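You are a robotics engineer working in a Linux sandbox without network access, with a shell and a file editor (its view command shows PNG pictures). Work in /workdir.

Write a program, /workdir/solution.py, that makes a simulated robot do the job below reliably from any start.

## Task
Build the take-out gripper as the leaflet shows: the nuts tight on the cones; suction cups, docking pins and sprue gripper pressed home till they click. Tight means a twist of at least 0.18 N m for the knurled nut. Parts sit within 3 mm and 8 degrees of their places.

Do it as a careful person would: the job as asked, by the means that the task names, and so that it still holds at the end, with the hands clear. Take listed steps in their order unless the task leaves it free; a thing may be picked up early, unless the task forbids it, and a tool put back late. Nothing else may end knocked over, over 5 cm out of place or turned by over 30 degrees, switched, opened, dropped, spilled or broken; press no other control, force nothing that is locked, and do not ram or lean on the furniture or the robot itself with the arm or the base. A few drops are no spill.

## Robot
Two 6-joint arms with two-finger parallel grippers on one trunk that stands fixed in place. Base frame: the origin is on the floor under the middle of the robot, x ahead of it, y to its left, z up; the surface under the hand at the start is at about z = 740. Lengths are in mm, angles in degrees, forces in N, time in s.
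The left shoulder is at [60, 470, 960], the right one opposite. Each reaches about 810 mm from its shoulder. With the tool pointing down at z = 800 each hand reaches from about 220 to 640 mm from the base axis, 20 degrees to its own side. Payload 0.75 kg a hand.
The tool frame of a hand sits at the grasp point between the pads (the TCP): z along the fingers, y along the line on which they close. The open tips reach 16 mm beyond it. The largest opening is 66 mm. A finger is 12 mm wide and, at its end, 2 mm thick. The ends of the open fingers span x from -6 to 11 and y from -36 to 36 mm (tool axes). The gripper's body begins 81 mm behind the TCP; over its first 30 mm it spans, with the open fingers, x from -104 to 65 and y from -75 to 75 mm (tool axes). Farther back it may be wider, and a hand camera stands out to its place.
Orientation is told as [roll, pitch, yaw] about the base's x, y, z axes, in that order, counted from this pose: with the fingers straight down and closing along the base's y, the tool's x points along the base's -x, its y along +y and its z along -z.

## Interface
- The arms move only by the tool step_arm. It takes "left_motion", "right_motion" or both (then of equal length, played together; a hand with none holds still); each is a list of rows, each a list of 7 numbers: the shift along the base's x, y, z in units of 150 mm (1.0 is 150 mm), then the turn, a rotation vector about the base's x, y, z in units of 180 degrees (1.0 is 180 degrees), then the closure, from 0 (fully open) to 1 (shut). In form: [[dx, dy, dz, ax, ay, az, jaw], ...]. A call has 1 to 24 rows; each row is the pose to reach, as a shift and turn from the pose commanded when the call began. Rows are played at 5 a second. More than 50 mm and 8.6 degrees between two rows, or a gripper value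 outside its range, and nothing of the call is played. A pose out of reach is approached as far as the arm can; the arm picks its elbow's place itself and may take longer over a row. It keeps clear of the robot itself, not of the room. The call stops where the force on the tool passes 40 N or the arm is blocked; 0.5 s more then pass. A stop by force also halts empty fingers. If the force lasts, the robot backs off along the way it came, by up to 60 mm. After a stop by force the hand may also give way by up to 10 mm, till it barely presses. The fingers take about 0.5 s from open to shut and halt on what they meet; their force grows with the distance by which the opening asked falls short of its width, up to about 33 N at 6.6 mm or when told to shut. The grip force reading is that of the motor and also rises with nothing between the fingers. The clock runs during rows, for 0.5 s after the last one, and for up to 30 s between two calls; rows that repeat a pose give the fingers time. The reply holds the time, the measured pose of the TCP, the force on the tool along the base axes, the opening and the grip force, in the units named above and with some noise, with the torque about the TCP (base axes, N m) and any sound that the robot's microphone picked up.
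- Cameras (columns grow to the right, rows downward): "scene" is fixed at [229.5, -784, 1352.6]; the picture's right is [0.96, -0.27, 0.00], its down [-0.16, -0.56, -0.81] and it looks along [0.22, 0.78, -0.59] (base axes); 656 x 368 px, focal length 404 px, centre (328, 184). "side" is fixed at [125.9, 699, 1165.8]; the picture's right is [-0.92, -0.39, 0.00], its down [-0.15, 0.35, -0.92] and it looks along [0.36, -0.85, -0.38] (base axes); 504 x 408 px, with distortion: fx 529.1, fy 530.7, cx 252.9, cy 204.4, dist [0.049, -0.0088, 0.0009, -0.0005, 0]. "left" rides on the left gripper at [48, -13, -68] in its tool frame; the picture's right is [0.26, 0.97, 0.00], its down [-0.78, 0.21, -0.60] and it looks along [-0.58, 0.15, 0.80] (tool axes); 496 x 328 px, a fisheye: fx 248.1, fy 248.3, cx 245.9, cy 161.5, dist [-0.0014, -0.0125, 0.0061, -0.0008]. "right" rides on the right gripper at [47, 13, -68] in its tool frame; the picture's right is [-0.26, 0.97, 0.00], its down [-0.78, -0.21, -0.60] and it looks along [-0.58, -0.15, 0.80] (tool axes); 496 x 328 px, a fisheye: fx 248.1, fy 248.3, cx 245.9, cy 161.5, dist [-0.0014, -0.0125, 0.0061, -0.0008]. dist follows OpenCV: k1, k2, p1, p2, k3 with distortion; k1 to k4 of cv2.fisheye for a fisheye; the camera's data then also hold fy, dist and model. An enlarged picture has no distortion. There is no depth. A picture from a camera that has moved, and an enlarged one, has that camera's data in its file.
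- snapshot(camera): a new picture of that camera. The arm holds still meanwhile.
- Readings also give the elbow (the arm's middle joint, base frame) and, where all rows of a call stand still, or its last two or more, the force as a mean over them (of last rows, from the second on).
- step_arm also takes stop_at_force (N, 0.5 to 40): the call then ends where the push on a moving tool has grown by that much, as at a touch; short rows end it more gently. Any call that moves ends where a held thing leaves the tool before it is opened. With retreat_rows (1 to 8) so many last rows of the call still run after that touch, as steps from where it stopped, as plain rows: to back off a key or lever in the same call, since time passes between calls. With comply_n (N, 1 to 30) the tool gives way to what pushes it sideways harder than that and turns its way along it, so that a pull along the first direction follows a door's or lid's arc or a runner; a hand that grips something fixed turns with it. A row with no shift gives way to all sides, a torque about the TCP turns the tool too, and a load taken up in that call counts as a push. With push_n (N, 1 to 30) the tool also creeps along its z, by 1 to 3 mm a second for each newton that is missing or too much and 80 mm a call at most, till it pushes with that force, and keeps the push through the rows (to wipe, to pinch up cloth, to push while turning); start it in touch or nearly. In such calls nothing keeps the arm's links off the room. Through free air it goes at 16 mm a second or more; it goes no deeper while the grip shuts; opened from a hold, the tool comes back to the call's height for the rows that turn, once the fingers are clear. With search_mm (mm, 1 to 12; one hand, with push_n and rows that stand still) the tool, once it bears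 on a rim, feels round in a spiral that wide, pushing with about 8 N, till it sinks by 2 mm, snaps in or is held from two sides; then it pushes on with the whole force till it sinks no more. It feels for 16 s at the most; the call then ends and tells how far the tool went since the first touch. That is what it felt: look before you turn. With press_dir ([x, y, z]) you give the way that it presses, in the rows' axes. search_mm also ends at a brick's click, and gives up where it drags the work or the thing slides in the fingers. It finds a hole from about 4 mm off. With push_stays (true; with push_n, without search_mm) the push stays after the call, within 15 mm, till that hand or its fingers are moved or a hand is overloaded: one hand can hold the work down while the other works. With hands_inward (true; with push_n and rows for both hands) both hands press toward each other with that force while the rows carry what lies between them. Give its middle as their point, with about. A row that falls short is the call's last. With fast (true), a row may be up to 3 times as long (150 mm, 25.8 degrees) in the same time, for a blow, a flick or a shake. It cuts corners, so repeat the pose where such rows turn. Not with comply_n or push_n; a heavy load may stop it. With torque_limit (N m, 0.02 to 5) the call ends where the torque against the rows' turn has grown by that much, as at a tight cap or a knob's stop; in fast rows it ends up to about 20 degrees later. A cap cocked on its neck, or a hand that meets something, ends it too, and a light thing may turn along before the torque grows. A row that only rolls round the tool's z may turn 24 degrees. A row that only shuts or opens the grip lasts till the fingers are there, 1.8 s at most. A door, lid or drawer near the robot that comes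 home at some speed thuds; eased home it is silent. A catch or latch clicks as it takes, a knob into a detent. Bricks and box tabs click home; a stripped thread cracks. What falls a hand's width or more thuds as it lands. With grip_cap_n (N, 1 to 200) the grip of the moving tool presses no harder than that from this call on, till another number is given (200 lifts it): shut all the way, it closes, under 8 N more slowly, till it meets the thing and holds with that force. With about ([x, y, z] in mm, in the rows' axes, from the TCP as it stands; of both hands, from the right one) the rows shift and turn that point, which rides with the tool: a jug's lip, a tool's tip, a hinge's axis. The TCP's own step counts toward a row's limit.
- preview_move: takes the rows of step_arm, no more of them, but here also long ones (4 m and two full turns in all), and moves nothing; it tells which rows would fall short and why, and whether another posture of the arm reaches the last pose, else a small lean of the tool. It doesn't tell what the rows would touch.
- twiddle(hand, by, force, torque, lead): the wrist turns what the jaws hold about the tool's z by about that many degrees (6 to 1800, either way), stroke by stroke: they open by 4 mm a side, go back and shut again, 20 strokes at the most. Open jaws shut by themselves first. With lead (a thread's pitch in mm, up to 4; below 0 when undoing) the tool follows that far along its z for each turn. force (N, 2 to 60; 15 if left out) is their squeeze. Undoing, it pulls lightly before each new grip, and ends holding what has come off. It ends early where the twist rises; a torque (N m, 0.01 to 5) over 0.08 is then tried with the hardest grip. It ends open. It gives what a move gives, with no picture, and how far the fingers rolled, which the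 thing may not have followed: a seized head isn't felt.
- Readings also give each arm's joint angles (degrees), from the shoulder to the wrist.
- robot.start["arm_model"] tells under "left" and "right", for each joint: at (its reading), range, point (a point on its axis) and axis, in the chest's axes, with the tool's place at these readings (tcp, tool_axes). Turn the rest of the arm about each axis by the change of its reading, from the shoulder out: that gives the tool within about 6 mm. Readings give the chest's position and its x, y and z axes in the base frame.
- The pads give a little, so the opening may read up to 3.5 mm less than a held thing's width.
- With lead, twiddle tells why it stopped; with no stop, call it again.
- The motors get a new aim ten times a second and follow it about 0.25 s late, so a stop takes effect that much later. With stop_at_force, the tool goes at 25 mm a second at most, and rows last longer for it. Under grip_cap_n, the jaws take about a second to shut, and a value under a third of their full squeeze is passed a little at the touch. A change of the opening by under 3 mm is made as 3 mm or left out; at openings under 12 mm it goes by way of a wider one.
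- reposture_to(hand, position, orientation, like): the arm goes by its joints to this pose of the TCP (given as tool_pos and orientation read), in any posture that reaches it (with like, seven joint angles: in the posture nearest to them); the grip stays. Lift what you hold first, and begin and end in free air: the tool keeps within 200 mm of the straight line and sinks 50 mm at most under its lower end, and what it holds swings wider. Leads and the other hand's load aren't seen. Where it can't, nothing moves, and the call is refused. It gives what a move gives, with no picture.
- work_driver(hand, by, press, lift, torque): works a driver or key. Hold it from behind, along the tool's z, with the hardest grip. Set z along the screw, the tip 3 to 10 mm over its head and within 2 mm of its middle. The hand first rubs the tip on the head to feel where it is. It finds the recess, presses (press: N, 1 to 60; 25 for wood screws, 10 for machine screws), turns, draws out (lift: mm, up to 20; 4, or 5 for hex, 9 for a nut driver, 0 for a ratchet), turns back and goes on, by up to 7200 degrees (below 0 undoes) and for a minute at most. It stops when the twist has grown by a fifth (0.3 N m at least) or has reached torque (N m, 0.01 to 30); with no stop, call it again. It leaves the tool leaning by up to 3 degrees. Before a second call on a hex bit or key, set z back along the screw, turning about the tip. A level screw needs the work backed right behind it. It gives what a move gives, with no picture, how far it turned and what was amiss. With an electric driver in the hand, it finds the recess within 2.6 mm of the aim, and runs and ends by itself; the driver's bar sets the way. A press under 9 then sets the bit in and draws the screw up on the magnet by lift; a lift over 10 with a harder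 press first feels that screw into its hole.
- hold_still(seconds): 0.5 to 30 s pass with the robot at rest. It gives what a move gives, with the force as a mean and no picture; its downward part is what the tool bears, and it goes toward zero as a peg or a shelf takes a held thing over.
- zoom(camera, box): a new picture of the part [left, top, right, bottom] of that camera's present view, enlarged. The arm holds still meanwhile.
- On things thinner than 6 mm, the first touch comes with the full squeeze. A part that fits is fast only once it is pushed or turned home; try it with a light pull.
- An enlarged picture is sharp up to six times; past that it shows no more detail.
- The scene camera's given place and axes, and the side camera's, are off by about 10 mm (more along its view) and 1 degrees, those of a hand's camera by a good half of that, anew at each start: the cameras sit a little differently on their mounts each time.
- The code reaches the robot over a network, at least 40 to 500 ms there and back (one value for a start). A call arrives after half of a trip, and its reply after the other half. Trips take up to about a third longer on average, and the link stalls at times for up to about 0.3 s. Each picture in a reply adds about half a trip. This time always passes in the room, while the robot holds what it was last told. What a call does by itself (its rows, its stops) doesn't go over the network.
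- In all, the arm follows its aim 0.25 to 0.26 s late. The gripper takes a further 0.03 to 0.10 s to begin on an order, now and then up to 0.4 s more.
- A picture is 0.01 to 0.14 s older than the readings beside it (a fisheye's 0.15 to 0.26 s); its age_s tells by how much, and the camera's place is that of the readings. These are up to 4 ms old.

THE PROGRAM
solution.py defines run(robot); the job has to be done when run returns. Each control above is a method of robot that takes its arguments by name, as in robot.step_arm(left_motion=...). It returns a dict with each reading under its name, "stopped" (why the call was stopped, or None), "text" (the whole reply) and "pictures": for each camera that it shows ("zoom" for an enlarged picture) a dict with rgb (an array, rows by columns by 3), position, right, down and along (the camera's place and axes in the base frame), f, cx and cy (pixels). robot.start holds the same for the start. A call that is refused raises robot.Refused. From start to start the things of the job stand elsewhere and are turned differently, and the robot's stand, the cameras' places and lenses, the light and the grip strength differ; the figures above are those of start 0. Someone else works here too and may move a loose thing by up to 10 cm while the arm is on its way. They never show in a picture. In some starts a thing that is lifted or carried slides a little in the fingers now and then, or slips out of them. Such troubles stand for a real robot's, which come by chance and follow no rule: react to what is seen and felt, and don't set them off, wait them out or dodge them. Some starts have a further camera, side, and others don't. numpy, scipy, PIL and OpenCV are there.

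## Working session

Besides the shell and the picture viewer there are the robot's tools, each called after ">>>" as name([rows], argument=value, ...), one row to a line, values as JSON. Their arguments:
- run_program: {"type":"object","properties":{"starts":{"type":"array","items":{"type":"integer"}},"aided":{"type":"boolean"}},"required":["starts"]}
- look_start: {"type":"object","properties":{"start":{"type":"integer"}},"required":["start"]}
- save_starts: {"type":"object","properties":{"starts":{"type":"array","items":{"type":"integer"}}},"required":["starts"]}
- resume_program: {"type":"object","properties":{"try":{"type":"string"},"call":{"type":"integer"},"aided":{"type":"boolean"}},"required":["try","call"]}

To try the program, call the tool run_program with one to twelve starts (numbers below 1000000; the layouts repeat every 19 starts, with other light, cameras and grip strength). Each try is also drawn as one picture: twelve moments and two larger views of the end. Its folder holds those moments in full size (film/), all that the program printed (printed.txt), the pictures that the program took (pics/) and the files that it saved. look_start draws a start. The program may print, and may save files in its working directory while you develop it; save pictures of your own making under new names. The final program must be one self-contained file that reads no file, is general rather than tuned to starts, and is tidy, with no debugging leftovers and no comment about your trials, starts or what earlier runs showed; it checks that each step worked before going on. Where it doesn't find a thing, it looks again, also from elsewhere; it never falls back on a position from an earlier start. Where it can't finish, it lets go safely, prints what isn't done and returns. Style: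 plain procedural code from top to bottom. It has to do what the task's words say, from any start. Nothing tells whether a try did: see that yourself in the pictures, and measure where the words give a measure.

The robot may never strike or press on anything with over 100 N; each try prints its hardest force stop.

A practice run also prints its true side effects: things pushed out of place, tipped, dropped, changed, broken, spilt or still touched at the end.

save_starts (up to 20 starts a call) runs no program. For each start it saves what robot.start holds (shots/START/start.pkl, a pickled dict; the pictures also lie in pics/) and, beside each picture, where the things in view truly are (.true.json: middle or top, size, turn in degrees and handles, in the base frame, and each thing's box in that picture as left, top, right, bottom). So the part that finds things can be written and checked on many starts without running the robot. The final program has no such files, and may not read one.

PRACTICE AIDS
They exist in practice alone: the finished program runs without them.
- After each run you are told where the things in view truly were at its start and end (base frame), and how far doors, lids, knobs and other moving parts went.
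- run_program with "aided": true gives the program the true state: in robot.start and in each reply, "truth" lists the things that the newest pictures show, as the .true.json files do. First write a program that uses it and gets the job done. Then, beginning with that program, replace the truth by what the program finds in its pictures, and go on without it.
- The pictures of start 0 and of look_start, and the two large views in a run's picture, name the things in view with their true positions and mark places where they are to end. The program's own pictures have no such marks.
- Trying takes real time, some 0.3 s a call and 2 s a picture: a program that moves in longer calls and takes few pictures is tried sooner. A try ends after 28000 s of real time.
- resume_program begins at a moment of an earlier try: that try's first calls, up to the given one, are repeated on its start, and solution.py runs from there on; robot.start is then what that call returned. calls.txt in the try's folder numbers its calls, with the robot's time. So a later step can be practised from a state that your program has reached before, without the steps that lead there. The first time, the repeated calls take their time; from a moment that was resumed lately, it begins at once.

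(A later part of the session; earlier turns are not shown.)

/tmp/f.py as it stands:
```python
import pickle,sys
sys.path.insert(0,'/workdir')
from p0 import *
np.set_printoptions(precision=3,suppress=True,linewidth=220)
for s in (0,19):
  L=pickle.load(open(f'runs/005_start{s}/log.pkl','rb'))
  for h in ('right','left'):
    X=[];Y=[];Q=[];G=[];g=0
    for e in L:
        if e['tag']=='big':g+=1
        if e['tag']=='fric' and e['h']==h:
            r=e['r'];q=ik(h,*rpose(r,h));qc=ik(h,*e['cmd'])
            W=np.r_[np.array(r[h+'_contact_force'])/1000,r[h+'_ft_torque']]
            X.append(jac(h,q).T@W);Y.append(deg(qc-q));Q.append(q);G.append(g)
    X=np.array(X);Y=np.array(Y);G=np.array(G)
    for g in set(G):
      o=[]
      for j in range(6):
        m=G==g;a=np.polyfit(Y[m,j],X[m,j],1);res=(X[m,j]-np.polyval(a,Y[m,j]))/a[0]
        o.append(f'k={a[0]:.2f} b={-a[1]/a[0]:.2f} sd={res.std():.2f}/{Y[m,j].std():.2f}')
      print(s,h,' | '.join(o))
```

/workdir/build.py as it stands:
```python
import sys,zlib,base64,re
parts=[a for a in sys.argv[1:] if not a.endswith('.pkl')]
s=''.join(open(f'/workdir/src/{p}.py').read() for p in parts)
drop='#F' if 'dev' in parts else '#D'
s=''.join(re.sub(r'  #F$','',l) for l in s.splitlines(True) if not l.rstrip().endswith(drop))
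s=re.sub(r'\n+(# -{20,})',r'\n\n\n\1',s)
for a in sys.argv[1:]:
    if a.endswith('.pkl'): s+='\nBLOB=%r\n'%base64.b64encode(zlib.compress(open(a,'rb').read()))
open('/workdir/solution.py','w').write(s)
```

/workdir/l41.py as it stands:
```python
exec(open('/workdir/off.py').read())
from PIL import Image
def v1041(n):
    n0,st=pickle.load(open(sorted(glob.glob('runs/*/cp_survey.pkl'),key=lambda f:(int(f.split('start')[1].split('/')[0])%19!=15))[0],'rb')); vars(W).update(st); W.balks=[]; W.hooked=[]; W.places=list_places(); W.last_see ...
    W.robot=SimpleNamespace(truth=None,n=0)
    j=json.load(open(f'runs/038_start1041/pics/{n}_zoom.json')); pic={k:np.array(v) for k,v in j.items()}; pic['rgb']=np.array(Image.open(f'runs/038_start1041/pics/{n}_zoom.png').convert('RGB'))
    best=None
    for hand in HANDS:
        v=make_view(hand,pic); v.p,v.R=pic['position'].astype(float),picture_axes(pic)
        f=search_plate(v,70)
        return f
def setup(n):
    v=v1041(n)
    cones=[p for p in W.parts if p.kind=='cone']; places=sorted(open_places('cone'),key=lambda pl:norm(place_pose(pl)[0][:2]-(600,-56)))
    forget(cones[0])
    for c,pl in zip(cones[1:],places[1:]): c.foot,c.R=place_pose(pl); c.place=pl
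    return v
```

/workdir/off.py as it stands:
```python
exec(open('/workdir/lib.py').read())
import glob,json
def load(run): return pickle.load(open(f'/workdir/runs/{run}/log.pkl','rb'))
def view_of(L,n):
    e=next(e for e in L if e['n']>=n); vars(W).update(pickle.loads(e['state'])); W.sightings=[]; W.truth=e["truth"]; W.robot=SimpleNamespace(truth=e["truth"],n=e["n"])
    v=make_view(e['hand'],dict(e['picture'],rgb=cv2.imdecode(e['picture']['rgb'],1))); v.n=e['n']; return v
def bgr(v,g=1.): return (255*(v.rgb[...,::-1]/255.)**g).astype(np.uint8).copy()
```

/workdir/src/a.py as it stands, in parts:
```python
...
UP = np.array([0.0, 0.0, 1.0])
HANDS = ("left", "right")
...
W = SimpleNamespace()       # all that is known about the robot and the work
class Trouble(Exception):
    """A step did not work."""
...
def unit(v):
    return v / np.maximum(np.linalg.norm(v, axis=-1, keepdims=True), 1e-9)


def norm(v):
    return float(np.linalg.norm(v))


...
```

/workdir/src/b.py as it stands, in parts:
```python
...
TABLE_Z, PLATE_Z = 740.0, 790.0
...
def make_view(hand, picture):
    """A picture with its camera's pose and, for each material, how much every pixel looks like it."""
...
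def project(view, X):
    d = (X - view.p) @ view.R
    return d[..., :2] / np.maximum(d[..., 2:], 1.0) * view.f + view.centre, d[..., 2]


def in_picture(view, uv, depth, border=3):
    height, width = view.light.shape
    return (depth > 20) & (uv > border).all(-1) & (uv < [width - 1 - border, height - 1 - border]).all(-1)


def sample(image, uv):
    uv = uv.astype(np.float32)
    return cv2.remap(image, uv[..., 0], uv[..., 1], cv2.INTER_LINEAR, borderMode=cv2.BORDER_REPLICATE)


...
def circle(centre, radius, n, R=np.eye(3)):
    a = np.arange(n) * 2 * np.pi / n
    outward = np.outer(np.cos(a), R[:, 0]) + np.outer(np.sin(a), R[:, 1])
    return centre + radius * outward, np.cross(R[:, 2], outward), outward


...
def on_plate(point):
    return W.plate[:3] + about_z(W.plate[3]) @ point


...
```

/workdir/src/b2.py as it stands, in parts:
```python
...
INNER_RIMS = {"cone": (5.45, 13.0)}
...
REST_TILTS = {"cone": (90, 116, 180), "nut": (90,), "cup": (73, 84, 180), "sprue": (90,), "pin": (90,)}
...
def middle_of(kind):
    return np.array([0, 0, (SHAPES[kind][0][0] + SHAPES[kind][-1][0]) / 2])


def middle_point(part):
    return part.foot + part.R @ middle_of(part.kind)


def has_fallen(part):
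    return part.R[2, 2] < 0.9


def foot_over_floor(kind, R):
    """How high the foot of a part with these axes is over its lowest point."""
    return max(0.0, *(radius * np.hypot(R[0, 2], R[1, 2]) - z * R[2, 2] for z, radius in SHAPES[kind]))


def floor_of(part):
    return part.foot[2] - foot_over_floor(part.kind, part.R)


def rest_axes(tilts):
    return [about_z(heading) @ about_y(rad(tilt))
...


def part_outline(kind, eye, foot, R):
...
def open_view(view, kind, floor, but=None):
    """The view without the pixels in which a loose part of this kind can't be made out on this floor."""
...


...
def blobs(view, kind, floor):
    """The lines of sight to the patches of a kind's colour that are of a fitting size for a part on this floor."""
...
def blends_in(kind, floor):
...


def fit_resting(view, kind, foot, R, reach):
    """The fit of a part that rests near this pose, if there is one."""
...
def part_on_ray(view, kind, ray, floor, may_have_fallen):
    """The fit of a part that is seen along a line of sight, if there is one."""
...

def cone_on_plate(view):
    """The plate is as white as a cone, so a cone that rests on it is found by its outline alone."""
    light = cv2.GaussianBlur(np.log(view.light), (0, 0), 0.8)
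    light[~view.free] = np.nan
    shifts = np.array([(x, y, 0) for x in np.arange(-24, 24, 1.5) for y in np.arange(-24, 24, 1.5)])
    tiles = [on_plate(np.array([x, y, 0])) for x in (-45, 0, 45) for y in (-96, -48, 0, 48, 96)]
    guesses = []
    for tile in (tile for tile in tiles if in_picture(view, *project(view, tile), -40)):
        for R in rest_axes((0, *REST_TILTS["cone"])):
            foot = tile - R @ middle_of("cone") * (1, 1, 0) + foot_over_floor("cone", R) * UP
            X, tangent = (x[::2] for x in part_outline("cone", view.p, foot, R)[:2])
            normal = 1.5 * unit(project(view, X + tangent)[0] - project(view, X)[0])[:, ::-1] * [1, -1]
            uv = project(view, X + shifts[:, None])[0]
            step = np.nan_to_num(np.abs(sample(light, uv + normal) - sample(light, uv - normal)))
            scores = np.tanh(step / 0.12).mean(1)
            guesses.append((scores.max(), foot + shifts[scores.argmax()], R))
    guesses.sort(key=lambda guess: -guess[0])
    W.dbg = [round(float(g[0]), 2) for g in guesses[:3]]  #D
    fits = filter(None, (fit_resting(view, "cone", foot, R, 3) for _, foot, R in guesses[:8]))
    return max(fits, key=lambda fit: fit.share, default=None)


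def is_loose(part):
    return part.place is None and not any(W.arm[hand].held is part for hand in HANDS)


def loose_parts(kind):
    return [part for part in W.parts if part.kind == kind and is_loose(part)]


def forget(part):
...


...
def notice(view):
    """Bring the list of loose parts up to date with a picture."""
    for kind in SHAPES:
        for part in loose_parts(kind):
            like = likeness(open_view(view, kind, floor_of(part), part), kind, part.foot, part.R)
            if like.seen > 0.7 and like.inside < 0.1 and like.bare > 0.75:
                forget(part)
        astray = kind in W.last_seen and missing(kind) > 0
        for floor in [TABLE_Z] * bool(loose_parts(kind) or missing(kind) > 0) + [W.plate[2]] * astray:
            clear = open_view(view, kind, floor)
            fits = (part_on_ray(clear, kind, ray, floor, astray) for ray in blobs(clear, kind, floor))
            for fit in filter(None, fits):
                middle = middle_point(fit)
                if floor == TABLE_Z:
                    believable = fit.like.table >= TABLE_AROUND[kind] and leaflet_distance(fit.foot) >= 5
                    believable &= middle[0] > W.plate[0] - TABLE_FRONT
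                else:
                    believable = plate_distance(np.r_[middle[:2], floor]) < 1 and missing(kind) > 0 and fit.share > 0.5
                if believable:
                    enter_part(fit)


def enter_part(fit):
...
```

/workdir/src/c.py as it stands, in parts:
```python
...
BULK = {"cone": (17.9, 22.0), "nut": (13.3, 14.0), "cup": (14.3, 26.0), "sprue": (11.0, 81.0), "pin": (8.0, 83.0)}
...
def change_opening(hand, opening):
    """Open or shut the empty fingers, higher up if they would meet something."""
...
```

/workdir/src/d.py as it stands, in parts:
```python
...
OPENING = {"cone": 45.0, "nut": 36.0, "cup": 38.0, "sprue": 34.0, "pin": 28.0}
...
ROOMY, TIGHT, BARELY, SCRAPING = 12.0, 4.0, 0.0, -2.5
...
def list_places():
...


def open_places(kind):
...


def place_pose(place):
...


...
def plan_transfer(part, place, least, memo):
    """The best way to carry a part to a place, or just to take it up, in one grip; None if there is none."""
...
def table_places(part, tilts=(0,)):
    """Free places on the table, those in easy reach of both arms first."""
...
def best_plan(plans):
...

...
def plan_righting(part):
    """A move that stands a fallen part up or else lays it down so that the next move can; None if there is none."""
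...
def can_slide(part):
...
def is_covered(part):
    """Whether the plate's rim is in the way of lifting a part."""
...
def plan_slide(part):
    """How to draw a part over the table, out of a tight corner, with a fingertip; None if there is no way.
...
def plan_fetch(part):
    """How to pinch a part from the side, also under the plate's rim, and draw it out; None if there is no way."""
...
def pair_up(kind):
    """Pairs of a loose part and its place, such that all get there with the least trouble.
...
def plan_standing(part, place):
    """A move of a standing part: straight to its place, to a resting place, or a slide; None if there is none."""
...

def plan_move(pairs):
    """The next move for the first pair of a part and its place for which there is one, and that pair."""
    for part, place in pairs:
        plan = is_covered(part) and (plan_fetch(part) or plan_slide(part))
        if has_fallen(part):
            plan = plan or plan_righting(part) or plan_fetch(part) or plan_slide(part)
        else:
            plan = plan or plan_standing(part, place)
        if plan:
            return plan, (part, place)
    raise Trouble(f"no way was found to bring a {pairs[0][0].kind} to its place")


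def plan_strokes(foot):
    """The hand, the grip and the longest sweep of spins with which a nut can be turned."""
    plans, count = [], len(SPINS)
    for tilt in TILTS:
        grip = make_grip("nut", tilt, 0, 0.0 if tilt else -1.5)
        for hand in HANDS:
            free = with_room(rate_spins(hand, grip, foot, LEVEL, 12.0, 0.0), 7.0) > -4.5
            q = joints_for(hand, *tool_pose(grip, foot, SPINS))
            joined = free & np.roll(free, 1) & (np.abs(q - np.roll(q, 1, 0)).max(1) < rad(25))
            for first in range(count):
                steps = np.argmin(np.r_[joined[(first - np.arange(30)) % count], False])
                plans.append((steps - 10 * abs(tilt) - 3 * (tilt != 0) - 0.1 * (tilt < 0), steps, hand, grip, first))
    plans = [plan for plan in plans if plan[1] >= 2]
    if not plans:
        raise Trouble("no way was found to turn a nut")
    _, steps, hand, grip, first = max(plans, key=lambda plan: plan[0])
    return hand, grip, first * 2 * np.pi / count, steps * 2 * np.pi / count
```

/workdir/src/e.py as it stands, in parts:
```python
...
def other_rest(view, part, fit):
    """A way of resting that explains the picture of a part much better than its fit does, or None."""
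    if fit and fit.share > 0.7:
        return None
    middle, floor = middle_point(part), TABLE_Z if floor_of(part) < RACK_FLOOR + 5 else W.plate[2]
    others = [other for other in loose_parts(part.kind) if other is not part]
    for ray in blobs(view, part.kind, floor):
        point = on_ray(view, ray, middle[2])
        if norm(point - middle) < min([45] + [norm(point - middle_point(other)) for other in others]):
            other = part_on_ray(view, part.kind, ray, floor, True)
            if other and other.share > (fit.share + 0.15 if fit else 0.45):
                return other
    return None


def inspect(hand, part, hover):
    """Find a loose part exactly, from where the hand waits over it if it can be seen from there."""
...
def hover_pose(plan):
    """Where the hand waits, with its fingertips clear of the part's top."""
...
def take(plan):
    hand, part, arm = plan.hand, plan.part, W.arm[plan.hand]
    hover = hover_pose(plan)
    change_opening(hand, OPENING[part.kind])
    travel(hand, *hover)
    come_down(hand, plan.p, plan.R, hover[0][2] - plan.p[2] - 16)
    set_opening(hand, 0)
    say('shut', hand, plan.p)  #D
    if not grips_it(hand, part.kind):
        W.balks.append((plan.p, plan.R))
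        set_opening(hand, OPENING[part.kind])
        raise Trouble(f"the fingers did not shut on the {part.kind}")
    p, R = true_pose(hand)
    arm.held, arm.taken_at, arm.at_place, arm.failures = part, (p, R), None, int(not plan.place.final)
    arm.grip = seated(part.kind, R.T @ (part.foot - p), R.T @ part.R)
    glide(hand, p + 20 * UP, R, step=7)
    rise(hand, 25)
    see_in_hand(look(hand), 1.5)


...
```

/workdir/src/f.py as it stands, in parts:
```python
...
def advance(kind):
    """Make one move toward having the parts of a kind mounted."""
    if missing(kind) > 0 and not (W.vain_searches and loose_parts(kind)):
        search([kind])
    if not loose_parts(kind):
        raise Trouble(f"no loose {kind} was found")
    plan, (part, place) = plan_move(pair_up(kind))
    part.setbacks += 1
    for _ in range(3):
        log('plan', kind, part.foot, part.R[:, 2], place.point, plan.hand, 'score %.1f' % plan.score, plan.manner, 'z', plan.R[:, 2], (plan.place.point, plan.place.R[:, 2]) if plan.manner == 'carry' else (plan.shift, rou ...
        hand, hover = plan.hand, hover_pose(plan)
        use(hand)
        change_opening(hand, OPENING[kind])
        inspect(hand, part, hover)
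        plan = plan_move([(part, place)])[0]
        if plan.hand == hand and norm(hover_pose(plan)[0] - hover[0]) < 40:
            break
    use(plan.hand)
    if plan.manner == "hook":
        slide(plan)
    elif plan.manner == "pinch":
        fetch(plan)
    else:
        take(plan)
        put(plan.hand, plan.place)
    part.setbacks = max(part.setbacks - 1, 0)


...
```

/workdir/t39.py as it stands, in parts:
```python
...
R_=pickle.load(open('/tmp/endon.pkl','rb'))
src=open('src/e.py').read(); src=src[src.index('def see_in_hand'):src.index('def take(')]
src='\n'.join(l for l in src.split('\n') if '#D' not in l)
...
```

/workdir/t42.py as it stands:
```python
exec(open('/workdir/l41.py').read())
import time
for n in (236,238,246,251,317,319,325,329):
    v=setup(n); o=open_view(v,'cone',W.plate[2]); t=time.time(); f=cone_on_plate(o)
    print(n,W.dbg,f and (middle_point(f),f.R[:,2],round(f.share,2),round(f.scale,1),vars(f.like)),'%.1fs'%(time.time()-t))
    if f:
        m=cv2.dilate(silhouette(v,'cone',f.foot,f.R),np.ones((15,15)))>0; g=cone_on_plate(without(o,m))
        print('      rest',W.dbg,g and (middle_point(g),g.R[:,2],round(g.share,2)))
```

```bash
cd /workdir && python3 - <<'EOF'
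s=open('src/b2.py').read()
old=s[s.index('def cone_on_plate('):s.index('def is_loose(')]
new='''def cone_on_plate(view):
    """The plate is as white as a cone, so a cone that rests on it is found by its outline and its bore alone."""
    light = np.where(view.free, cv2.GaussianBlur(np.log(view.light), (0, 0), 0.8), np.nan)

    def rate(middle, R, span):
        foot = middle - R @ middle_of("cone") * (1, 1, 0) + foot_over_floor("cone", R) * UP
        end = foot + BULK["cone"][1] * R[:, 2] * ((view.p - foot) @ R[:, 2] > 0)
        rims = part_outline("cone", view.p, foot, R)[:2], circle(end, INNER_RIMS["cone"][0], 24, R)[:2]
        X, tangent = (np.vstack(x)[::2] for x in zip(*rims))
        normal = 1.5 * unit(project(view, X + tangent)[0] - project(view, X)[0])[:, ::-1] * [1, -1]
        shifts = np.array([(x, y, 0) for x in np.arange(-span, span, 1.5) for y in np.arange(-span, span, 1.5)])
        uv = project(view, X + shifts[:, None])[0]
        step = np.nan_to_num(np.abs(sample(light, uv + normal) - sample(light, uv - normal)))
        scores = np.tanh(step / 0.12).mean(1)
        return scores.max(), foot + shifts[scores.argmax()], R

    tiles = [on_plate(np.array([x, y, 0])) for x in (-45, 0, 45) for y in (-96, -48, 0, 48, 96)]
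    guesses = [rate(tile, R, 24) for tile in tiles if in_picture(view, *project(view, tile), -40)
               for R in rest_axes((0, *REST_TILTS["cone"]))]
    W.dbg = [(round(float(g[0]), 2), g[2][:, 2].round(1)) for g in sorted(guesses, key=lambda guess: -guess[0])[:4]]  #D
    best, bar = None, 0.0
    for score, foot, R in sorted(guesses, key=lambda guess: -guess[0])[:4]:
        fit = score > 0.72 and fit_resting(view, "cone", foot, R, 3)
        if fit and fit.share > 0.55 and score + fit.share > max(bar, 1.42):
            best, bar = fit, score + fit.share
    return best


'''
open('src/b2.py','w').write(s.replace(old,new))
EOF
python3 t42.py | cut -c1-260
```

```text
236 [(0.98, array([ 0.,  0., -1.])), (0.81, array([ 0.9,  0. , -0.4])), (0.81, array([0., 0., 1.])), (0.8, array([ 0.8,  0.4, -0.4]))] (array([601.5, -25.7, 800.3]), array([ 0.,  0., -1.]), np.float64(0.72), np.float64(1.2), {'seen': np.float64(1.0), 'inside':
      rest [(0.62, array([-0., -1.,  0.])), (0.62, array([-0.9,  0.5,  0. ])), (0.61, array([0.9, 0.5, 0. ])), (0.61, array([ 0.9, -0.5,  0. ]))] None
238 [(1.0, array([ 0.,  0., -1.])), (0.98, array([0., 0., 1.])), (0.86, array([ 0.5, -0.9,  0. ])), (0.85, array([ 0.9,  0. , -0.4]))] (array([601.6, -25.6, 800.3]), array([ 0.,  0., -1.]), np.float64(1.0), np.float64(1.0), {'seen': np.float64(1.0), 'inside': 
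      rest [(0.67, array([-0., -1.,  0.])), (0.66, array([ 0.9,  0. , -0.4])), (0.66, array([-0.9, -0.5,  0. ])), (0.62, array([0.9, 0.5, 0. ]))] None
246 [(0.75, array([ 0.4, -0.8, -0.4])), (0.74, array([-1.,  0.,  0.])), (0.73, array([1., 0., 0.])), (0.72, array([0., 0., 1.]))] None 5.6s
251 [(0.75, array([1., 0., 0.])), (0.74, array([-1.,  0.,  0.])), (0.73, array([1., 0., 0.])), (0.73, array([ 0.9,  0. , -0.4]))] None 4.7s
317 [(0.93, array([ 0.,  0., -1.])), (0.83, array([0., 0., 1.])), (0.79, array([ 0.4,  0.8, -0.4])), (0.79, array([ 0.8,  0.4, -0.4]))] (array([601.5, -25.7, 800.3]), array([-0.,  0., -1.]), np.float64(0.69), np.float64(1.2), {'seen': np.float64(1.0), 'inside'
      rest [(0.52, array([ 0.9,  0. , -0.4])), (0.51, array([1., 0., 0.])), (0.51, array([ 0. ,  0.9, -0.4])), (0.5, array([ 0.8, -0.4, -0.4]))] None
319 [(0.97, array([ 0.,  0., -1.])), (0.87, array([0., 0., 1.])), (0.84, array([ 0.9,  0. , -0.4])), (0.84, array([ 0.8,  0.4, -0.4]))] (array([603.7, -25.6, 805.9]), array([ 0.9, -0.1, -0.4]), np.float64(0.83), np.float64(1.0), {'seen': np.float64(1.0), 'insi
      rest [(0.62, array([ 0.9, -0.5,  0. ])), (0.59, array([-0.9, -0.5,  0. ])), (0.58, array([ 0.9,  0. , -0.4])), (0.54, array([1., 0., 0.]))] None
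325 [(0.9, array([-1.,  0.,  0.])), (0.8, array([ 0. ,  0.9, -0.4])), (0.8, array([-0.9, -0.5,  0. ])), (0.8, array([1., 0., 0.]))] None 6.3s
329 [(0.76, array([-0.8, -0.4, -0.4])), (0.75, array([ 0.,  0., -1.])), (0.75, array([ 0.9, -0.5,  0. ])), (0.75, array([-0., -1.,  0.]))] None 5.3s
```

```bash
cd /workdir && python3 - <<'EOF'
s=open('src/b2.py').read()
old=s[s.index('    best, bar = None, 0.0\n    for score, foot, R in sorted(guesses'):s.index('def is_loose(')]
new='''    score, foot, R = max(guesses, key=lambda guess: guess[0], default=(0, None, None))
    fit = fit_resting(view, "cone", foot, R, 3) if score > 0.88 else None
    return fit if fit and fit.share > 0.55 else None


'''
s=s.replace(old,new)
old='''            fits = (part_on_ray(clear, kind, ray, floor, astray) for ray in blobs(clear, kind, floor))
            for fit in filter(None, fits):
'''
new='''            fits = (part_on_ray(clear, kind, ray, floor, astray) for ray in blobs(clear, kind, floor))
            for fit in filter(None, [cone_on_plate(clear)] if blends_in(kind, floor) else fits):
'''
assert old in s
s=s.replace(old,new)
open('src/b2.py','w').write(s)
s=open('src/e.py').read()
old='''    if fit and fit.share > 0.7:
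        return None
    middle, floor'''
new='''    if blends_in(part.kind, floor_of(part)):
        other = cone_on_plate(view)
        return other if other and other.R[:, 2] @ part.R[:, 2] < 0.9 else None
    if fit and fit.share > 0.7:
        return None
    middle, floor'''
assert old in s
open('src/e.py','w').write(s.replace(old,new))
EOF
cat > t43.py <<'EOF'
exec(open('/workdir/off.py').read())
import time
for run in ('033_start2001','033_start2004','034_start2125','033_start2049','034_start2163','033_start2006','034_start2182','033_start2087'):
    L=load(run); k=0
    for e in L[::2]:
        st=pickle.loads(e['state'])
        if not st.get('parts'): continue
        mounted=sum(p.kind=='cone' and p.place is not None for p in st['parts']); 
        if any(p.kind=='nut' and p.place is not None for p in st['parts']): break
        v=view_of(L,e['n'])
        if any(W.arm[h].held for h in HANDS) or not in_picture(v,*project(v,W.plate[:3])): continue
        o=open_view(v,'cone',W.plate[2]); f=cone_on_plate(o); k+=1
        print(run,e['n'],mounted,W.dbg[:1],f and (middle_point(f)-W.plate[:3],round(f.share,2)),flush=True)
        if k>=6: break
EOF
(python3 t43.py > t43.out 2>&1 &)
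cat > t44.py <<'EOF'
exec(open('/workdir/l41.py').read())
import time
v=setup(238); notice(v)
for p in W.parts:
    for k,x in (('setbacks',0),('tight',False)): vars(p).setdefault(k,x)
print([(p.kind,p.foot,p.R[:,2]) for p in loose_parts('cone')], W.leaflet)
def show(m): print(m.manner,m.hand,m.p,m.R[:,2],round(m.score,1),(m.place.point,m.place.R[:,2]) if m.manner=='carry' else m.shift)
t=time.time()
try: show(plan_move(pair_up('cone'))[0])
except Trouble as e: print(e)
print(time.time()-t)
EOF
python3 t44.py
```

```text
[('cone', array([601.6, -25.6, 811.3]), array([ 0.,  0., -1.]))] [721.5 -33.   -0.2]
carry right [597.6 -32.5 808.2] [ 0.3  0.6 -0.7] -5.6 (array([-150.,  180.,  -32.]), array([0.5, 0.9, 0. ]))
10.20208191871643
```

```bash
cd /workdir && python3 - <<'EOF'
s=open('src/d.py').read()
old=s[s.index('def plan_move('):s.index('def plan_strokes(')]
new='''def plan_step(part, place):
    """The next move of a part toward a place; None if there is none."""
    plan = is_covered(part) and (plan_fetch(part) or plan_slide(part))
    if has_fallen(part):
        return plan or plan_righting(part) or plan_fetch(part) or plan_slide(part)
    return plan or plan_standing(part, place)


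def plan_clearing(part, place):
    """A move that sets aside a neighbour which bars the way to a part; None if that would not help."""
    def apart(point):
        return norm((point - part.foot)[:2])

    near = [other for other in W.parts if other is not part and is_loose(other) and can_slide(other)]
    near = sorted((other for other in near if apart(other.foot) < 130), key=lambda other: apart(other.foot))[:3]
    for group in [[other] for other in near] + [near] * (len(near) > 1):
        parts, W.parts = W.parts, [other for other in W.parts if all(other is not one for one in group)]
        helps = plan_step(part, place)
        W.parts = parts
        for other in group if helps else ():
            spots = table_places(other, REST_TILTS[other.kind][:1] if has_fallen(other) else (0,))
            spots, memo = [spot for spot in spots if apart(place_pose(spot)[0]) > 170][:24], {}
            for least in (TIGHT, BARELY):
                plan = best_plan(plan_transfer(other, spot, least, memo) for spot in spots)
                if plan:
                    return plan
    return None


def plan_move(pairs):
    """The next move for the first pair of a part and its place for which there is one, and that pair."""
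    for planner in (plan_step, plan_clearing):
        for part, place in pairs:
            plan = planner(part, place)
            if plan:
                return plan, (part, place) if plan.part is part else (plan.part, plan.place)
    raise Trouble(f"no way was found to bring a {pairs[0][0].kind} to its place")


'''
open('src/d.py','w').write(s.replace(old,new))
EOF
cat > t45.py <<'EOF'
exec(open('/workdir/off.py').read())
import time
def base():
    n,st=pickle.load(open('runs/022_start109/cp_survey.pkl','rb')); vars(W).update(st); W.balks=[]; W.hooked=[]; W.places=list_places(); W.last_seen={}
    for p in W.parts:
        for k,x in (('setbacks',0),('tight',False),('turn_known',False)): vars(p).setdefault(k,x)
    cones=sorted(loose_parts('cone'),key=lambda p:norm(p.foot[:2]-(583,-20)))
    for c,pl in zip(cones[1:],open_places('cone')[1:]): c.foot,c.R=place_pose(pl); c.place=pl
    return cones[0]
def show(m): print('  ',m.part.kind,m.part.foot,m.manner,m.hand,m.p,m.R[:,2],round(m.score,1),(m.place.point,m.place.R[:,2]) if m.manner=='carry' else (m.shift,round(m.room,1)),flush=True)
c=base(); print(W.plate,W.leaflet,[(p.kind,p.foot[:2].round()) for p in W.parts if is_loose(p)])
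c.foot=np.array([499,-69,740.])
for _ in range(4):
    t=time.time()
    try: m,pair=plan_move(pair_up('cone')); show(m); print(time.time()-t)
    except Trouble as e: print(e,time.time()-t); break
    if m.part is c: break
    t=time.time(); m=plan_move([pair])[0]; show(m); print(time.time()-t)
    m.part.foot=place_pose(m.place)[0]
EOF
python3 t45.py; cat t43.out | cut -c1-150
```

```text
[454.1  43.5 789.7   0. ] [643.1  64.5   0. ] [('cone', array([583., -16.])), ('nut', array([388., -99.])), ('nut', array([295., 155.])), ('nut', array([600.,  89.])), ('cup', array([ 465., -136.])), ('cup', array([ 540., -132.])), ('pin', array([319., -37.])), ('sprue', array([274.,  -2.])), ('nut', array([477., 302.])), ('cup', array([ 348., -283.])), ('pin', array([322., -97.])), ('cup', array([ 569., -325.]))]
   cone [499. -69. 740.] pinch right [ 525.7 -115.3  757.5] [-0.3  0.5 -0.8] 1.4 (array([ 22.5, -39. ,   0. ]), np.float64(-0.6))
2.955341100692749
033_start2004 77 0 [(0.75, array([ 0.8,  0.4, -0.4]))] None
033_start2004 131 0 [(0.57, array([-0.9,  0. , -0.4]))] None
033_start2004 135 0 [(0.61, array([-1.,  0.,  0.]))] None
033_start2004 141 0 [(0.75, array([ 0.9, -0.5,  0. ]))] None
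033_start2004 147 0 [(0.86, array([1., 0., 0.]))] None
033_start2006 53 0 [(0.76, array([ 0.,  0., -1.]))] None
033_start2006 78 0 [(0.4, array([-0.9, -0.5,  0. ]))] None
033_start2006 87 0 [(0.65, array([ 0. ,  0.9, -0.4]))] None
033_start2006 93 0 [(0.76, array([-0.9,  0. , -0.4]))] None
```

```bash
cd /workdir && sed -i 's/^c.foot=np.array(\[499,-69,740.\])/c.foot=np.array([float(sys.argv[1]),float(sys.argv[2]),740.])/' t45.py && python3 t45.py 498 -65.5 | tail -n +2; python3 t45.py 495 -60 | tail -n +2;  cat t43.out | cut -c1-150
```

```text
   cone [498.  -65.5 740. ] pinch right [ 523.2 -109.2  759.9] [-0.3  0.6 -0.7] 0.3 (array([ 22.5, -39. ,   0. ]), np.float64(-1.2))
2.8314661979675293
   cone [495. -60. 740.] pinch right [ 520.2 -103.7  759.9] [-0.3  0.6 -0.7] -1.2 (array([ 22.5, -39. ,   0. ]), np.float64(-2.1))
3.7531394958496094
033_start2004 77 0 [(0.75, array([ 0.8,  0.4, -0.4]))] None
033_start2004 131 0 [(0.57, array([-0.9,  0. , -0.4]))] None
033_start2004 135 0 [(0.61, array([-1.,  0.,  0.]))] None
033_start2004 141 0 [(0.75, array([ 0.9, -0.5,  0. ]))] None
033_start2004 147 0 [(0.86, array([1., 0., 0.]))] None
033_start2006 53 0 [(0.76, array([ 0.,  0., -1.]))] None
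033_start2006 78 0 [(0.4, array([-0.9, -0.5,  0. ]))] None
033_start2006 87 0 [(0.65, array([ 0. ,  0.9, -0.4]))] None
033_start2006 93 0 [(0.76, array([-0.9,  0. , -0.4]))] None
033_start2006 100 0 [(0.63, array([1., 0., 0.]))] None
033_start2006 110 0 [(0.75, array([-1.,  0.,  0.]))] None
```

```bash
cd /workdir && python3 - <<'EOF'
s=open('src/f.py').read()
old='''        change_opening(hand, OPENING[kind])
        inspect(hand, part, hover)
        plan = plan_move([(part, place)])[0]
        if plan.hand == hand and norm(hover_pose(plan)[0] - hover[0]) < 40:
            break
'''
new='''        change_opening(hand, OPENING[part.kind])
        inspect(hand, part, hover)
        seen, (plan, (part, place)) = part, plan_move([(part, place)])
        if part is seen and plan.hand == hand and norm(hover_pose(plan)[0] - hover[0]) < 40:
            break
'''
assert old in s
s=s.replace(old,new).replace("log('plan', kind,","log('plan', part.kind,")
open('src/f.py','w').write(s)
EOF
echo "
ONLY = ('cone',)" > src/x9.py; python3 build.py a b b2 c d e dev f x9; grep -n -E "^ *(8[0-9]|9[0-9]|10[0-9]|2[0-9][0-9]|3[0-9][0-9]) " runs/038_start1040/calls.txt | tail -5 | cut -c1-160; wc -l runs/038_start1040/calls.txt; cat t43.out | wc -l; grep -v None t43.out; sort -t'(' -k2 t43.out | tail -4
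```

```text
105:105 280.2 s step_arm
106:106 281.4 s step_arm
107:107 283.6 s step_arm
108:108 283.7 s zoom
109:109 310.1 s step_arm
180 runs/038_start1040/calls.txt
11
033_start2006 110 0 [(0.75, array([-1.,  0.,  0.]))] None
033_start2006 53 0 [(0.76, array([ 0.,  0., -1.]))] None
033_start2006 93 0 [(0.76, array([-0.9,  0. , -0.4]))] None
033_start2004 147 0 [(0.86, array([1., 0., 0.]))] None
```

>>> run_program(starts=[1040,1041])

```text
start 1040: the program ran to its end; ended at 347 s after 199 calls; force stops 0; side effects: none; picture: runs/039_start1040/film.png
truly, at the start (base frame, mm): stand-off cone middle [589.0, 149.0, 751.0], turned -110.0 degrees; stand-off cone middle [583.0, -20.0, 751.0], turned -29.0 degrees; stand-off cone middle [634.0, 322.0, 751.0], turned 109.0 degrees; stand-off cone middle [419.0, 348.0, 751.0], turned -129.0 degrees; knurled nut middle [601.0, 85.0, 747.0], turned 170.0 degrees; suction cup middle [539.0, -136.0, 753.0], turned -116.0 degrees; knurled nut middle [296.0, 152.0, 747.0], turned -13.0 degrees; suction cup middle [466.0, -139.0, 753.0], turned 115.0 degrees; knurled nut middle [479.0, 298.0, 747.0], turned 161.0 degrees; suction cup middle [566.0, -331.0, 753.0], turned 120.0 degrees; knurled nut middle [388.0, -102.0, 747.0], turned -44.0 degrees; suction cup middle [346.0, -285.0, 753.0], turned 19.0 degrees; docking pin middle [320.0, -40.0, 786.0], turned -90.0 degrees; docking pin middle [320.0, -100.0, 786.0], turned -90.0 degrees; sprue gripper middle [275.0, -4.0, 780.0], turned -9.0 degrees
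truly, at the end (base frame, mm): stand-off cone middle [497.0, 84.0, 801.0], turned -130.0 degrees; stand-off cone middle [497.0, -3.0, 801.0], turned -9.0 degrees; stand-off cone middle [413.0, -4.0, 801.0], turned 62.0 degrees; stand-off cone middle [413.0, 83.0, 801.0], turned -158.0 degrees; knurled nut middle [601.0, 85.0, 747.0], turned 170.0 degrees; suction cup middle [539.0, -136.0, 753.0], turned -116.0 degrees; knurled nut middle [296.0, 152.0, 747.0], turned -13.0 degrees; suction cup middle [466.0, -139.0, 753.0], turned 115.0 degrees; knurled nut middle [479.0, 298.0, 747.0], turned 161.0 degrees; suction cup middle [566.0, -331.0, 753.0], turned 120.0 degrees; knurled nut middle [388.0, -102.0, 747.0], turned -44.0 degrees; suction cup middle [346.0, -285.0, 753.0], turned 19.0 degrees; docking pin middle [320.0, -40.0, 786.0], turned -90.0 degrees; docking pin middle [320.0, -100.0, 786.0], turned -90.0 degrees; sprue gripper middle [275.0, -4.0, 780.0], turned -9.0 degrees
Not done: 4 nut(s) to tighten, 1 sprue gripper to press home, 4 suction cup(s) to press home, 2 docking pin(s) to press home.

start 1041: the program ran to its end; ended at 645 s after 280 calls; force stops 0; side effects: none; picture: runs/039_start1041/film.png
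truly, at the start (base frame, mm): stand-off cone middle [610.0, 138.0, 751.0], turned 13.0 degrees; stand-off cone middle [515.0, 142.0, 751.0], turned 31.0 degrees; stand-off cone middle [512.0, 225.0, 751.0], turned -42.0 degrees; stand-off cone middle [418.0, 175.0, 751.0], turned 64.0 degrees; knurled nut middle [431.0, 105.0, 747.0], turned 133.0 degrees; suction cup middle [459.0, -362.0, 753.0], turned 69.0 degrees; knurled nut middle [403.0, 45.0, 747.0], turned 83.0 degrees; suction cup middle [625.0, -143.0, 753.0], turned -172.0 degrees; knurled nut middle [571.0, 241.0, 747.0], turned 102.0 degrees; suction cup middle [493.0, -228.0, 753.0], turned 90.0 degrees; knurled nut middle [399.0, -32.0, 747.0], turned -65.0 degrees; suction cup middle [472.0, -148.0, 753.0], turned -151.0 degrees; docking pin middle [420.0, -90.0, 786.0], turned -90.0 degrees; docking pin middle [420.0, -150.0, 786.0], turned -90.0 degrees; sprue gripper middle [579.0, -167.0, 780.0], turned -99.0 degrees
truly, at the end (base frame, mm): stand-off cone middle [597.0, 33.0, 801.0], turned 22.0 degrees; stand-off cone middle [513.0, 33.0, 801.0], turned 61.0 degrees; stand-off cone middle [513.0, -54.0, 801.0], turned -2.0 degrees; stand-off cone middle [597.0, -53.0, 801.0], turned 0.0 degrees; knurled nut middle [431.0, 105.0, 747.0], turned 133.0 degrees; suction cup middle [459.0, -362.0, 753.0], turned 69.0 degrees; knurled nut middle [403.0, 45.0, 747.0], turned 83.0 degrees; suction cup middle [625.0, -143.0, 753.0], turned -172.0 degrees; knurled nut middle [571.0, 241.0, 747.0], turned 102.0 degrees; suction cup middle [493.0, -228.0, 753.0], turned 90.0 degrees; knurled nut middle [399.0, -32.0, 747.0], turned -65.0 degrees; suction cup middle [472.0, -148.0, 753.0], turned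 -151.0 degrees; docking pin middle [420.0, -90.0, 786.0], turned -90.0 degrees; docking pin middle [420.0, -150.0, 786.0], turned -90.0 degrees; sprue gripper middle [579.0, -167.0, 780.0], turned -99.0 degrees
Not done: 4 nut(s) to tighten, 1 sprue gripper to press home, 4 suction cup(s) to press home, 2 docking pin(s) to press home.
```

```bash
cd /workdir; for s in 1040 1041; do echo == $s; grep -E "plan|TROUBLE|new|LOST|OTHER|search|pinched|drawn|inspect" runs/039_start$s/log.txt | tail -n +14 | cut -c1-200 | tail -32; done; cat t43.out | wc -l; grep -v None t43.out; sort -t'(' -k2 t43.out | tail -3
```

```text
== 1040
  48     99    new pin [319.6 -97.  793. ] [-0.  0.  1.] 0.99 
  48     99    new cup [ 566.7 -326.2  753. ] [ 0. -0.  1.] 0.96 
  48     99 plan cone [582.2 -15.5 740. ] [-0.  0.  1.] [ 42.  -43.5   0. ] right score 10.2 hook z [ 0.2  0.6 -0.8] (([ 15., -26.,   0.]), (16.4))
  52    128    inspect cone [582.  -15.1 740. ] (([0., 0., 0.]), (0.98), 2.1, (1.0), (0.97), (0.08)) 
  65    152 plan cone [595.1 -41.8 740. ] [-0. -0.  1.] [ 42.  -43.5   0. ] right score -5.1 carry z [ 0.2  0.6 -0.8] (([ 42. , -43.5,   0. ]), ([0., 0., 1.]))
  68    156    inspect cone [592.6 -43.3 740. ] (([-0.,  0.,  0.]), (0.99), 2.1, (1.0), (0.97), (0.09)) 
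  99    199 plan cone [631.1 327.1 740. ] [-0. -0.  1.] [-42.  -43.5   0. ] left score -1.2 carry z [ 0.  -0.1 -1. ] (([-42. , -43.5,   0. ]), ([0., 0., 1.]))
 103    210    new cone [649.8 420.4 751. ] [-0.  0.  1.] 0.48 
 103    210 TROUBLE a cone was not where it had been seen
 106    215 plan cone [587.1 153.7 740. ] [ 0. -0.  1.] [42.  43.5  0. ] left score -1.1 carry z [ 0.2 -0.1 -1. ] (([42. , 43.5,  0. ]), ([0., 0., 1.]))
 108    219    inspect cone [587.7 152.9 740. ] (([ 0., -0.,  0.]), (0.9), 1.8, (1.0), (0.96), (0.05)) 
 137    256 plan cone [649.8 420.4 740. ] [-0.  0.  1.] [-42.  -43.5   0. ] left score -0.6 carry z [ 0.1 -0.  -1. ] (([-42. , -43.5,   0. ]), ([0., 0., 1.]))
 139    261    inspect cone [649.5 420.5 740. ] (([ 0., -0.,  0.]), (0.91), 1.8, (1.0), (0.96), (0.06)) 
 169    301 plan cone [414.9 351.6 740. ] [ 0. -0.  1.] [-42.   43.5   0. ] left score -0.0 carry z [-0.  0. -1.] (([-42. ,  43.5,   0. ]), ([0., 0., 1.]))
 171    306    inspect cone [415.5 351.1 740. ] (([-0.,  0.,  0.]), (0.9), 1.7, (1.0), (0.94), (0.03)) 
== 1041
  48    112    new pin [ 421.  -150.5  793. ] [-0.  0.  1.] 0.53 
  48    112    new cup [ 458.1 -363.9  753. ] [0. 0. 1.] 1.0 
  48    112 plan cone [611.7 136.9 740. ] [ 0. -0.  1.] [42.  43.5  0. ] left score -3.7 carry z [ 0.2 -0.6 -0.8] (([42. , 43.5,  0. ]), ([0., 0., 1.]))
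  51    131    inspect cone [611.5 137.8 740. ] (([-0.,  0.,  0.]), (0.87), 2.1, (1.0), (0.87), (0.03)) 
  81    175 plan cone [515.2 144.  740. ] [0. 0. 1.] [-42.   43.5   0. ] left score -1.6 carry z [ 0.2 -0.3 -0.9] (([-42. ,  43.5,   0. ]), ([0., 0., 1.]))
  83    180    inspect cone [516.1 141.7 740. ] (([ 0., -0.,  0.]), (0.91), 1.9, (1.0), (0.83), (0.0)) 
 111    222 plan cone [420.8 174.8 740. ] [-0. -0.  1.] [-42.  -43.5   0. ] left score -3.3 carry z [ 0.1  0.6 -0.8] (([-42. , -43.5,   0. ]), ([0., 0., 1.]))
 114    232    inspect cone [419.5 174.  740. ] (([0., 0., 0.]), (1.0), 2.1, (1.0), (0.92), (0.04)) 
 126    256 TROUBLE the cone can't be brought to its place as it is held
 147    300 plan cone [512.9 222.7 740. ] [ 0. -0.  1.] [-42.  -43.5   0. ] left score -3.3 carry z [-0.4 -0.5 -0.8] (([-42. , -43.5,   0. ]), ([0., 0., 1.]))
 150    310    inspect cone [513.7 224.7 740. ] (([0., 0., 0.]), (0.96), 2.1, (1.0), (0.73), (0.1)) 
 180    357 plan cone [485.2 149.  758. ] [0.5 0.9 0. ] [ 42.  -43.5   0. ] left score -0.5 carry z [-0.4 -0.6 -0.7] (([-150.,  260.,  -50.]), ([0., 0., 1.]))
 183    381    inspect cone [485.2 149.  758. ] None 
 186    393    inspect cone [485.2 149.  758. ] None 
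 186    393    OTHER REST [500.1 168.5 756.6] [ 0.5  0.8 -0.4] 1.0
 189    402    inspect cone [495.1 159.9 761.4] (([-0.4, -0.1,  0. ]), (1.0), 1.6, (1.0), (0.91), (0.0)) 
 213    462 plan cone [407.  169.2 758. ] [0.9 0.5 0. ] [ 42.  -43.5   0. ] left score -0.6 carry z [-0.7 -0.4 -0.6] (([-150.,  180.,  -50.]), ([0., 0., 1.]))
 216    497    inspect cone [407.  169.2 758. ] (([-0.7,  1.6,  0. ]), (1.0), 1.7, (1.0), (0.93), (0.0)) 
 241    560 plan cone [407.3 169.  740. ] [0. 0. 1.] [ 42.  -43.5   0. ] right score -6.5 carry z [ 0.5  0.5 -0.7] (([ 42. , -43.5,   0. ]), ([0., 0., 1.]))
 247    582    inspect cone [407.6 169.9 740. ] (([ 0., -0.,  0.]), (0.91), 1.7, (1.0), (0.88), (0.07)) 
11
033_start2006 53 0 [(0.76, array([ 0.,  0., -1.]))] None
033_start2006 93 0 [(0.76, array([-0.9,  0. , -0.4]))] None
033_start2004 147 0 [(0.86, array([1., 0., 0.]))] None
```

```bash
cd /workdir && sed -i 's#runs/022_start109/cp_survey.pkl#runs/039_start1040/cp_survey.pkl#' t45.py && sed -i "s/'033_start2001','033_start2004','034_start2125','033_start2049','034_start2163','033_start2006','034_start2182','033_start2087'/'039_start1040','039_start1041'/; s/L\[::2\]/L[20:]/; s/k>=6/k>=12/" t43.py && (timeout 100 python3 t43.py > t43.out 2>&1 & python3 t45.py 498 -65; python3 t45.py 495 -58 | tail -n +2; wait); cut -c1-140 t43.out
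```

```text
[453.3  44.3 789.9   0. ] [639.3  65.3   0. ] [('nut', array([388., -99.])), ('nut', array([293., 156.])), ('nut', array([598.,  90.])), ('cup', array([ 465., -134.])), ('cup', array([ 539., -131.])), ('pin', array([319., -37.])), ('cone', array([582., -15.])), ('nut', array([476., 302.])), ('sprue', array([273.,  -1.])), ('cup', array([ 346., -283.])), ('pin', array([320., -97.])), ('cup', array([ 568., -325.]))]
   cone [498. -65. 740.] pinch right [ 524.7 -111.3  757.5] [-0.3  0.5 -0.8] 0.8 (array([ 22.5, -39. ,   0. ]), np.float64(-0.9))
3.8422043323516846
   cone [495. -58. 740.] pinch right [ 514.6 -106.5  758.6] [-0.2  0.4 -0.9] -0.6 (array([ 16.9, -41.7,   0. ]), np.float64(-2.5))
2.490168571472168
039_start1040 99 1 [(0.78, array([1., 0., 0.]))] None
039_start1040 137 2 [(0.61, array([ 0.8,  0.4, -0.4]))] None
039_start1040 169 3 [(0.62, array([0.5, 0.9, 0. ]))] None
039_start1040 198 4 [(0.65, array([-0.9, -0.5,  0. ]))] None
039_start1041 51 0 [(0.66, array([-0.9, -0.5,  0. ]))] None
039_start1041 81 1 [(0.74, array([0.9, 0.5, 0. ]))] None
039_start1041 83 1 [(0.77, array([-0.5,  0.9,  0. ]))] None
039_start1041 111 2 [(0.84, array([-0.8,  0.4, -0.4]))] None
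039_start1041 150 2 [(0.71, array([ 0.9,  0. , -0.4]))] None
039_start1041 180 3 [(0.69, array([-0.9, -0.5,  0. ]))] None
039_start1041 183 3 [(0.71, array([ 0.9,  0. , -0.4]))] None
039_start1041 189 3 [(0.57, array([ 0. ,  0.9, -0.4]))] None
039_start1041 279 4 [(0.63, array([-0. , -0.9, -0.4]))] None
```

```bash
cd /workdir && cat > t46.py <<'EOF'
exec(open('/workdir/t45.py').read().split("c=base();")[0])
from PIL import Image
c=base(); forget(c); W.robot=SimpleNamespace(truth=None,n=0)
print(open('runs/038_start1040/printed.txt').read()[:300])
ns=sorted(int(os.path.basename(f)[:3]) for f in glob.glob('runs/038_start1040/pics/*_zoom.json')); print(ns)
for n in [n for n in ns if 84<n<112]:
    j=json.load(open(f'runs/038_start1040/pics/{n:03d}_zoom.json')); pic={k:np.array(v) for k,v in j.items()}; pic['rgb']=np.array(Image.open(f'runs/038_start1040/pics/{n:03d}_zoom.png').convert('RGB'))
    hand='left' if pic['position'][1]>60 else 'right'
    v=make_view(hand,pic); notice(v); print(n,hand,pic['position'],[(p.foot,p.R[:,2]) for p in loose_parts('cone')])
    if loose_parts('cone'):
        t=time.time()
        try: show(plan_move(pair_up('cone'))[0])
        except Trouble as e: print(e)
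        print(time.time()-t)
EOF
timeout 120 python3 t46.py; sed -n 84,112p runs/038_start1040/calls.txt | tr '\n' ';'
```

```text
Stopped: no way was found to bring a cone to its place.
Not done: 1 cone(s) to set on the studs, 4 nut(s) to tighten, 1 sprue gripper to press home, 4 suction cup(s) to press home, 2 docking pin(s) to press home.

[6, 9, 11, 14, 16, 20, 24, 26, 29, 31, 35, 38, 40, 43, 45, 49, 53, 55, 58, 60, 66, 72, 78, 82, 86, 90, 95, 106, 110, 132, 135, 145, 147, 166, 169, 179, 181, 203]
86 left [585.7  91.5 988.7] [(array([589.3, 152.6, 740. ]), array([-0., -0.,  1.])), (array([417.7, 350. , 740. ]), array([ 0., -0.,  1.]))]
   cone [417.7 350.  740. ] carry left [420.2 349.1 758.5] [-0.  0. -1.] -0.9 (array([42. , 43.5,  0. ]), array([0., 0., 1.]))
0.17551898956298828
90 right [ 387.6 -241.6  895.7] [(array([589.3, 152.6, 740. ]), array([-0., -0.,  1.])), (array([417.7, 350. , 740. ]), array([ 0., -0.,  1.]))]
   cone [417.7 350.  740. ] carry left [420.2 349.1 758.5] [-0.  0. -1.] -0.9 (array([42. , 43.5,  0. ]), array([0., 0., 1.]))
0.17743682861328125
95 left [574.1 321.7 860.1] [(array([589.3, 152.6, 740. ]), array([-0., -0.,  1.])), (array([417.7, 350. , 740. ]), array([ 0., -0.,  1.])), (array([630.6, 326.4, 740. ]), array([-0., -0.,  1.]))]
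   cone [417.7 350.  740. ] carry left [420.2 349.1 758.5] [-0.  0. -1.] -0.9 (array([42. , 43.5,  0. ]), array([0., 0., 1.]))
0.20196175575256348
106 left [605.7 371.4 865.3] [(array([589.3, 152.6, 740. ]), array([-0., -0.,  1.])), (array([417.7, 350. , 740. ]), array([ 0., -0.,  1.])), (array([630.6, 326.4, 740. ]), array([-0., -0.,  1.]))]
   cone [417.7 350.  740. ] carry left [420.2 349.1 758.5] [-0.  0. -1.] -0.9 (array([42. , 43.5,  0. ]), array([0., 0., 1.]))
0.20161843299865723
110 right [367.8  30.3 947.6] [(array([589.3, 152.6, 740. ]), array([-0., -0.,  1.])), (array([417.7, 350. , 740. ]), array([ 0., -0.,  1.])), (array([630.6, 326.4, 740. ]), array([-0., -0.,  1.]))]
   cone [417.7 350.  740. ] carry left [420.2 349.1 758.5] [-0.  0. -1.] -0.9 (array([42. , 43.5,  0. ]), array([0., 0., 1.]))
0.20441007614135742
84 251.4 s zoom;85 257.7 s step_arm;86 259.3 s step_arm;87 259.4 s zoom;88 261.2 s step_arm;89 262.0 s step_arm;90 263.1 s step_arm;91 264.1 s step_arm;92 265.1 s step_arm;93 266.1 s step_arm;94 267.1 s step_arm;95 268.1 s step_arm;96 269.1 s step_arm;97 270.1 s step_arm;98 271.1 s step_arm;99 272.1 s step_arm;100 273.1 s step_arm;101 274.1 s step_arm;102 276.3 s step_arm;103 277.8 s step_arm;104 278.8 s step_arm;105 280.2 s step_arm;106 281.4 s step_arm;107 283.6 s step_arm;108 283.7 s zoom;109 310.1 s step_arm;110 310.1 s zoom;111 311.9 s step_arm;112 312.7 s step_arm;
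```

```bash
cd /workdir && cat > t46.py <<'EOF'
exec(open('/workdir/t45.py').read().split("c=base();")[0])
from PIL import Image
c=base(); forget(c); W.robot=SimpleNamespace(truth=None,n=0)
for n in (66,72,78,82,90,110,145,179,181,203):
    j=json.load(open(f'runs/038_start1040/pics/{n:03d}_zoom.json')); pic={k:np.array(v) for k,v in j.items()}; pic['rgb']=np.array(Image.open(f'runs/038_start1040/pics/{n:03d}_zoom.png').convert('RGB'))
    for hand in HANDS:
        if abs(pic['position'][1])>100 and (hand=='left')!=(pic['position'][1]>0): continue
        v=make_view(hand,pic); o=open_view(v,'cone',TABLE_Z)
        for ray in blobs(o,'cone',TABLE_Z):
            f=part_on_ray(o,'cone',ray,TABLE_Z,True)
            if f and norm(f.foot[:2]-(499,-65))<60:
                print(n,hand,f.foot,f.R[:,2],round(f.share,2),round(float(f.like.table),2),round(f.like.seen,2))
                enter_part(f); t=time.time()
                try: show(plan_move(pair_up('cone'))[0])
                except Trouble as e: print(e)
                print(time.time()-t); forget(loose_parts('cone')[0])
EOF
timeout 150 python3 t46.py; tail -22 runs/038_start1040/calls.txt | tr '\n' ';'
```

```text
90 right [489.6 -63.9 758. ] [ 0.1 -1.   0. ] 0.55 0.99 0.77
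   cup [ 465.2 -134.3  740. ] carry right [ 467.2 -132.6  766. ] [ 0.  0. -1.] -0.3 (array([-150.,    0.,  -50.]), array([0., 0., 1.]))
36.689491271972656
159 398.6 s step_arm;160 399.5 s step_arm;161 400.6 s step_arm;162 401.4 s step_arm;163 402.4 s step_arm;164 403.4 s step_arm;165 404.4 s step_arm;166 405.4 s step_arm;167 406.4 s step_arm;168 408.6 s step_arm;169 410.4 s step_arm;170 411.4 s step_arm;171 412.6 s step_arm;172 413.8 s step_arm;173 416.0 s step_arm;174 416.1 s zoom;175 440.6 s step_arm;176 441.4 s reposture_to;177 442.2 s reposture_to;178 470.7 s reposture_to;179 471.5 s reposture_to;180 500.9 s step_arm;
```

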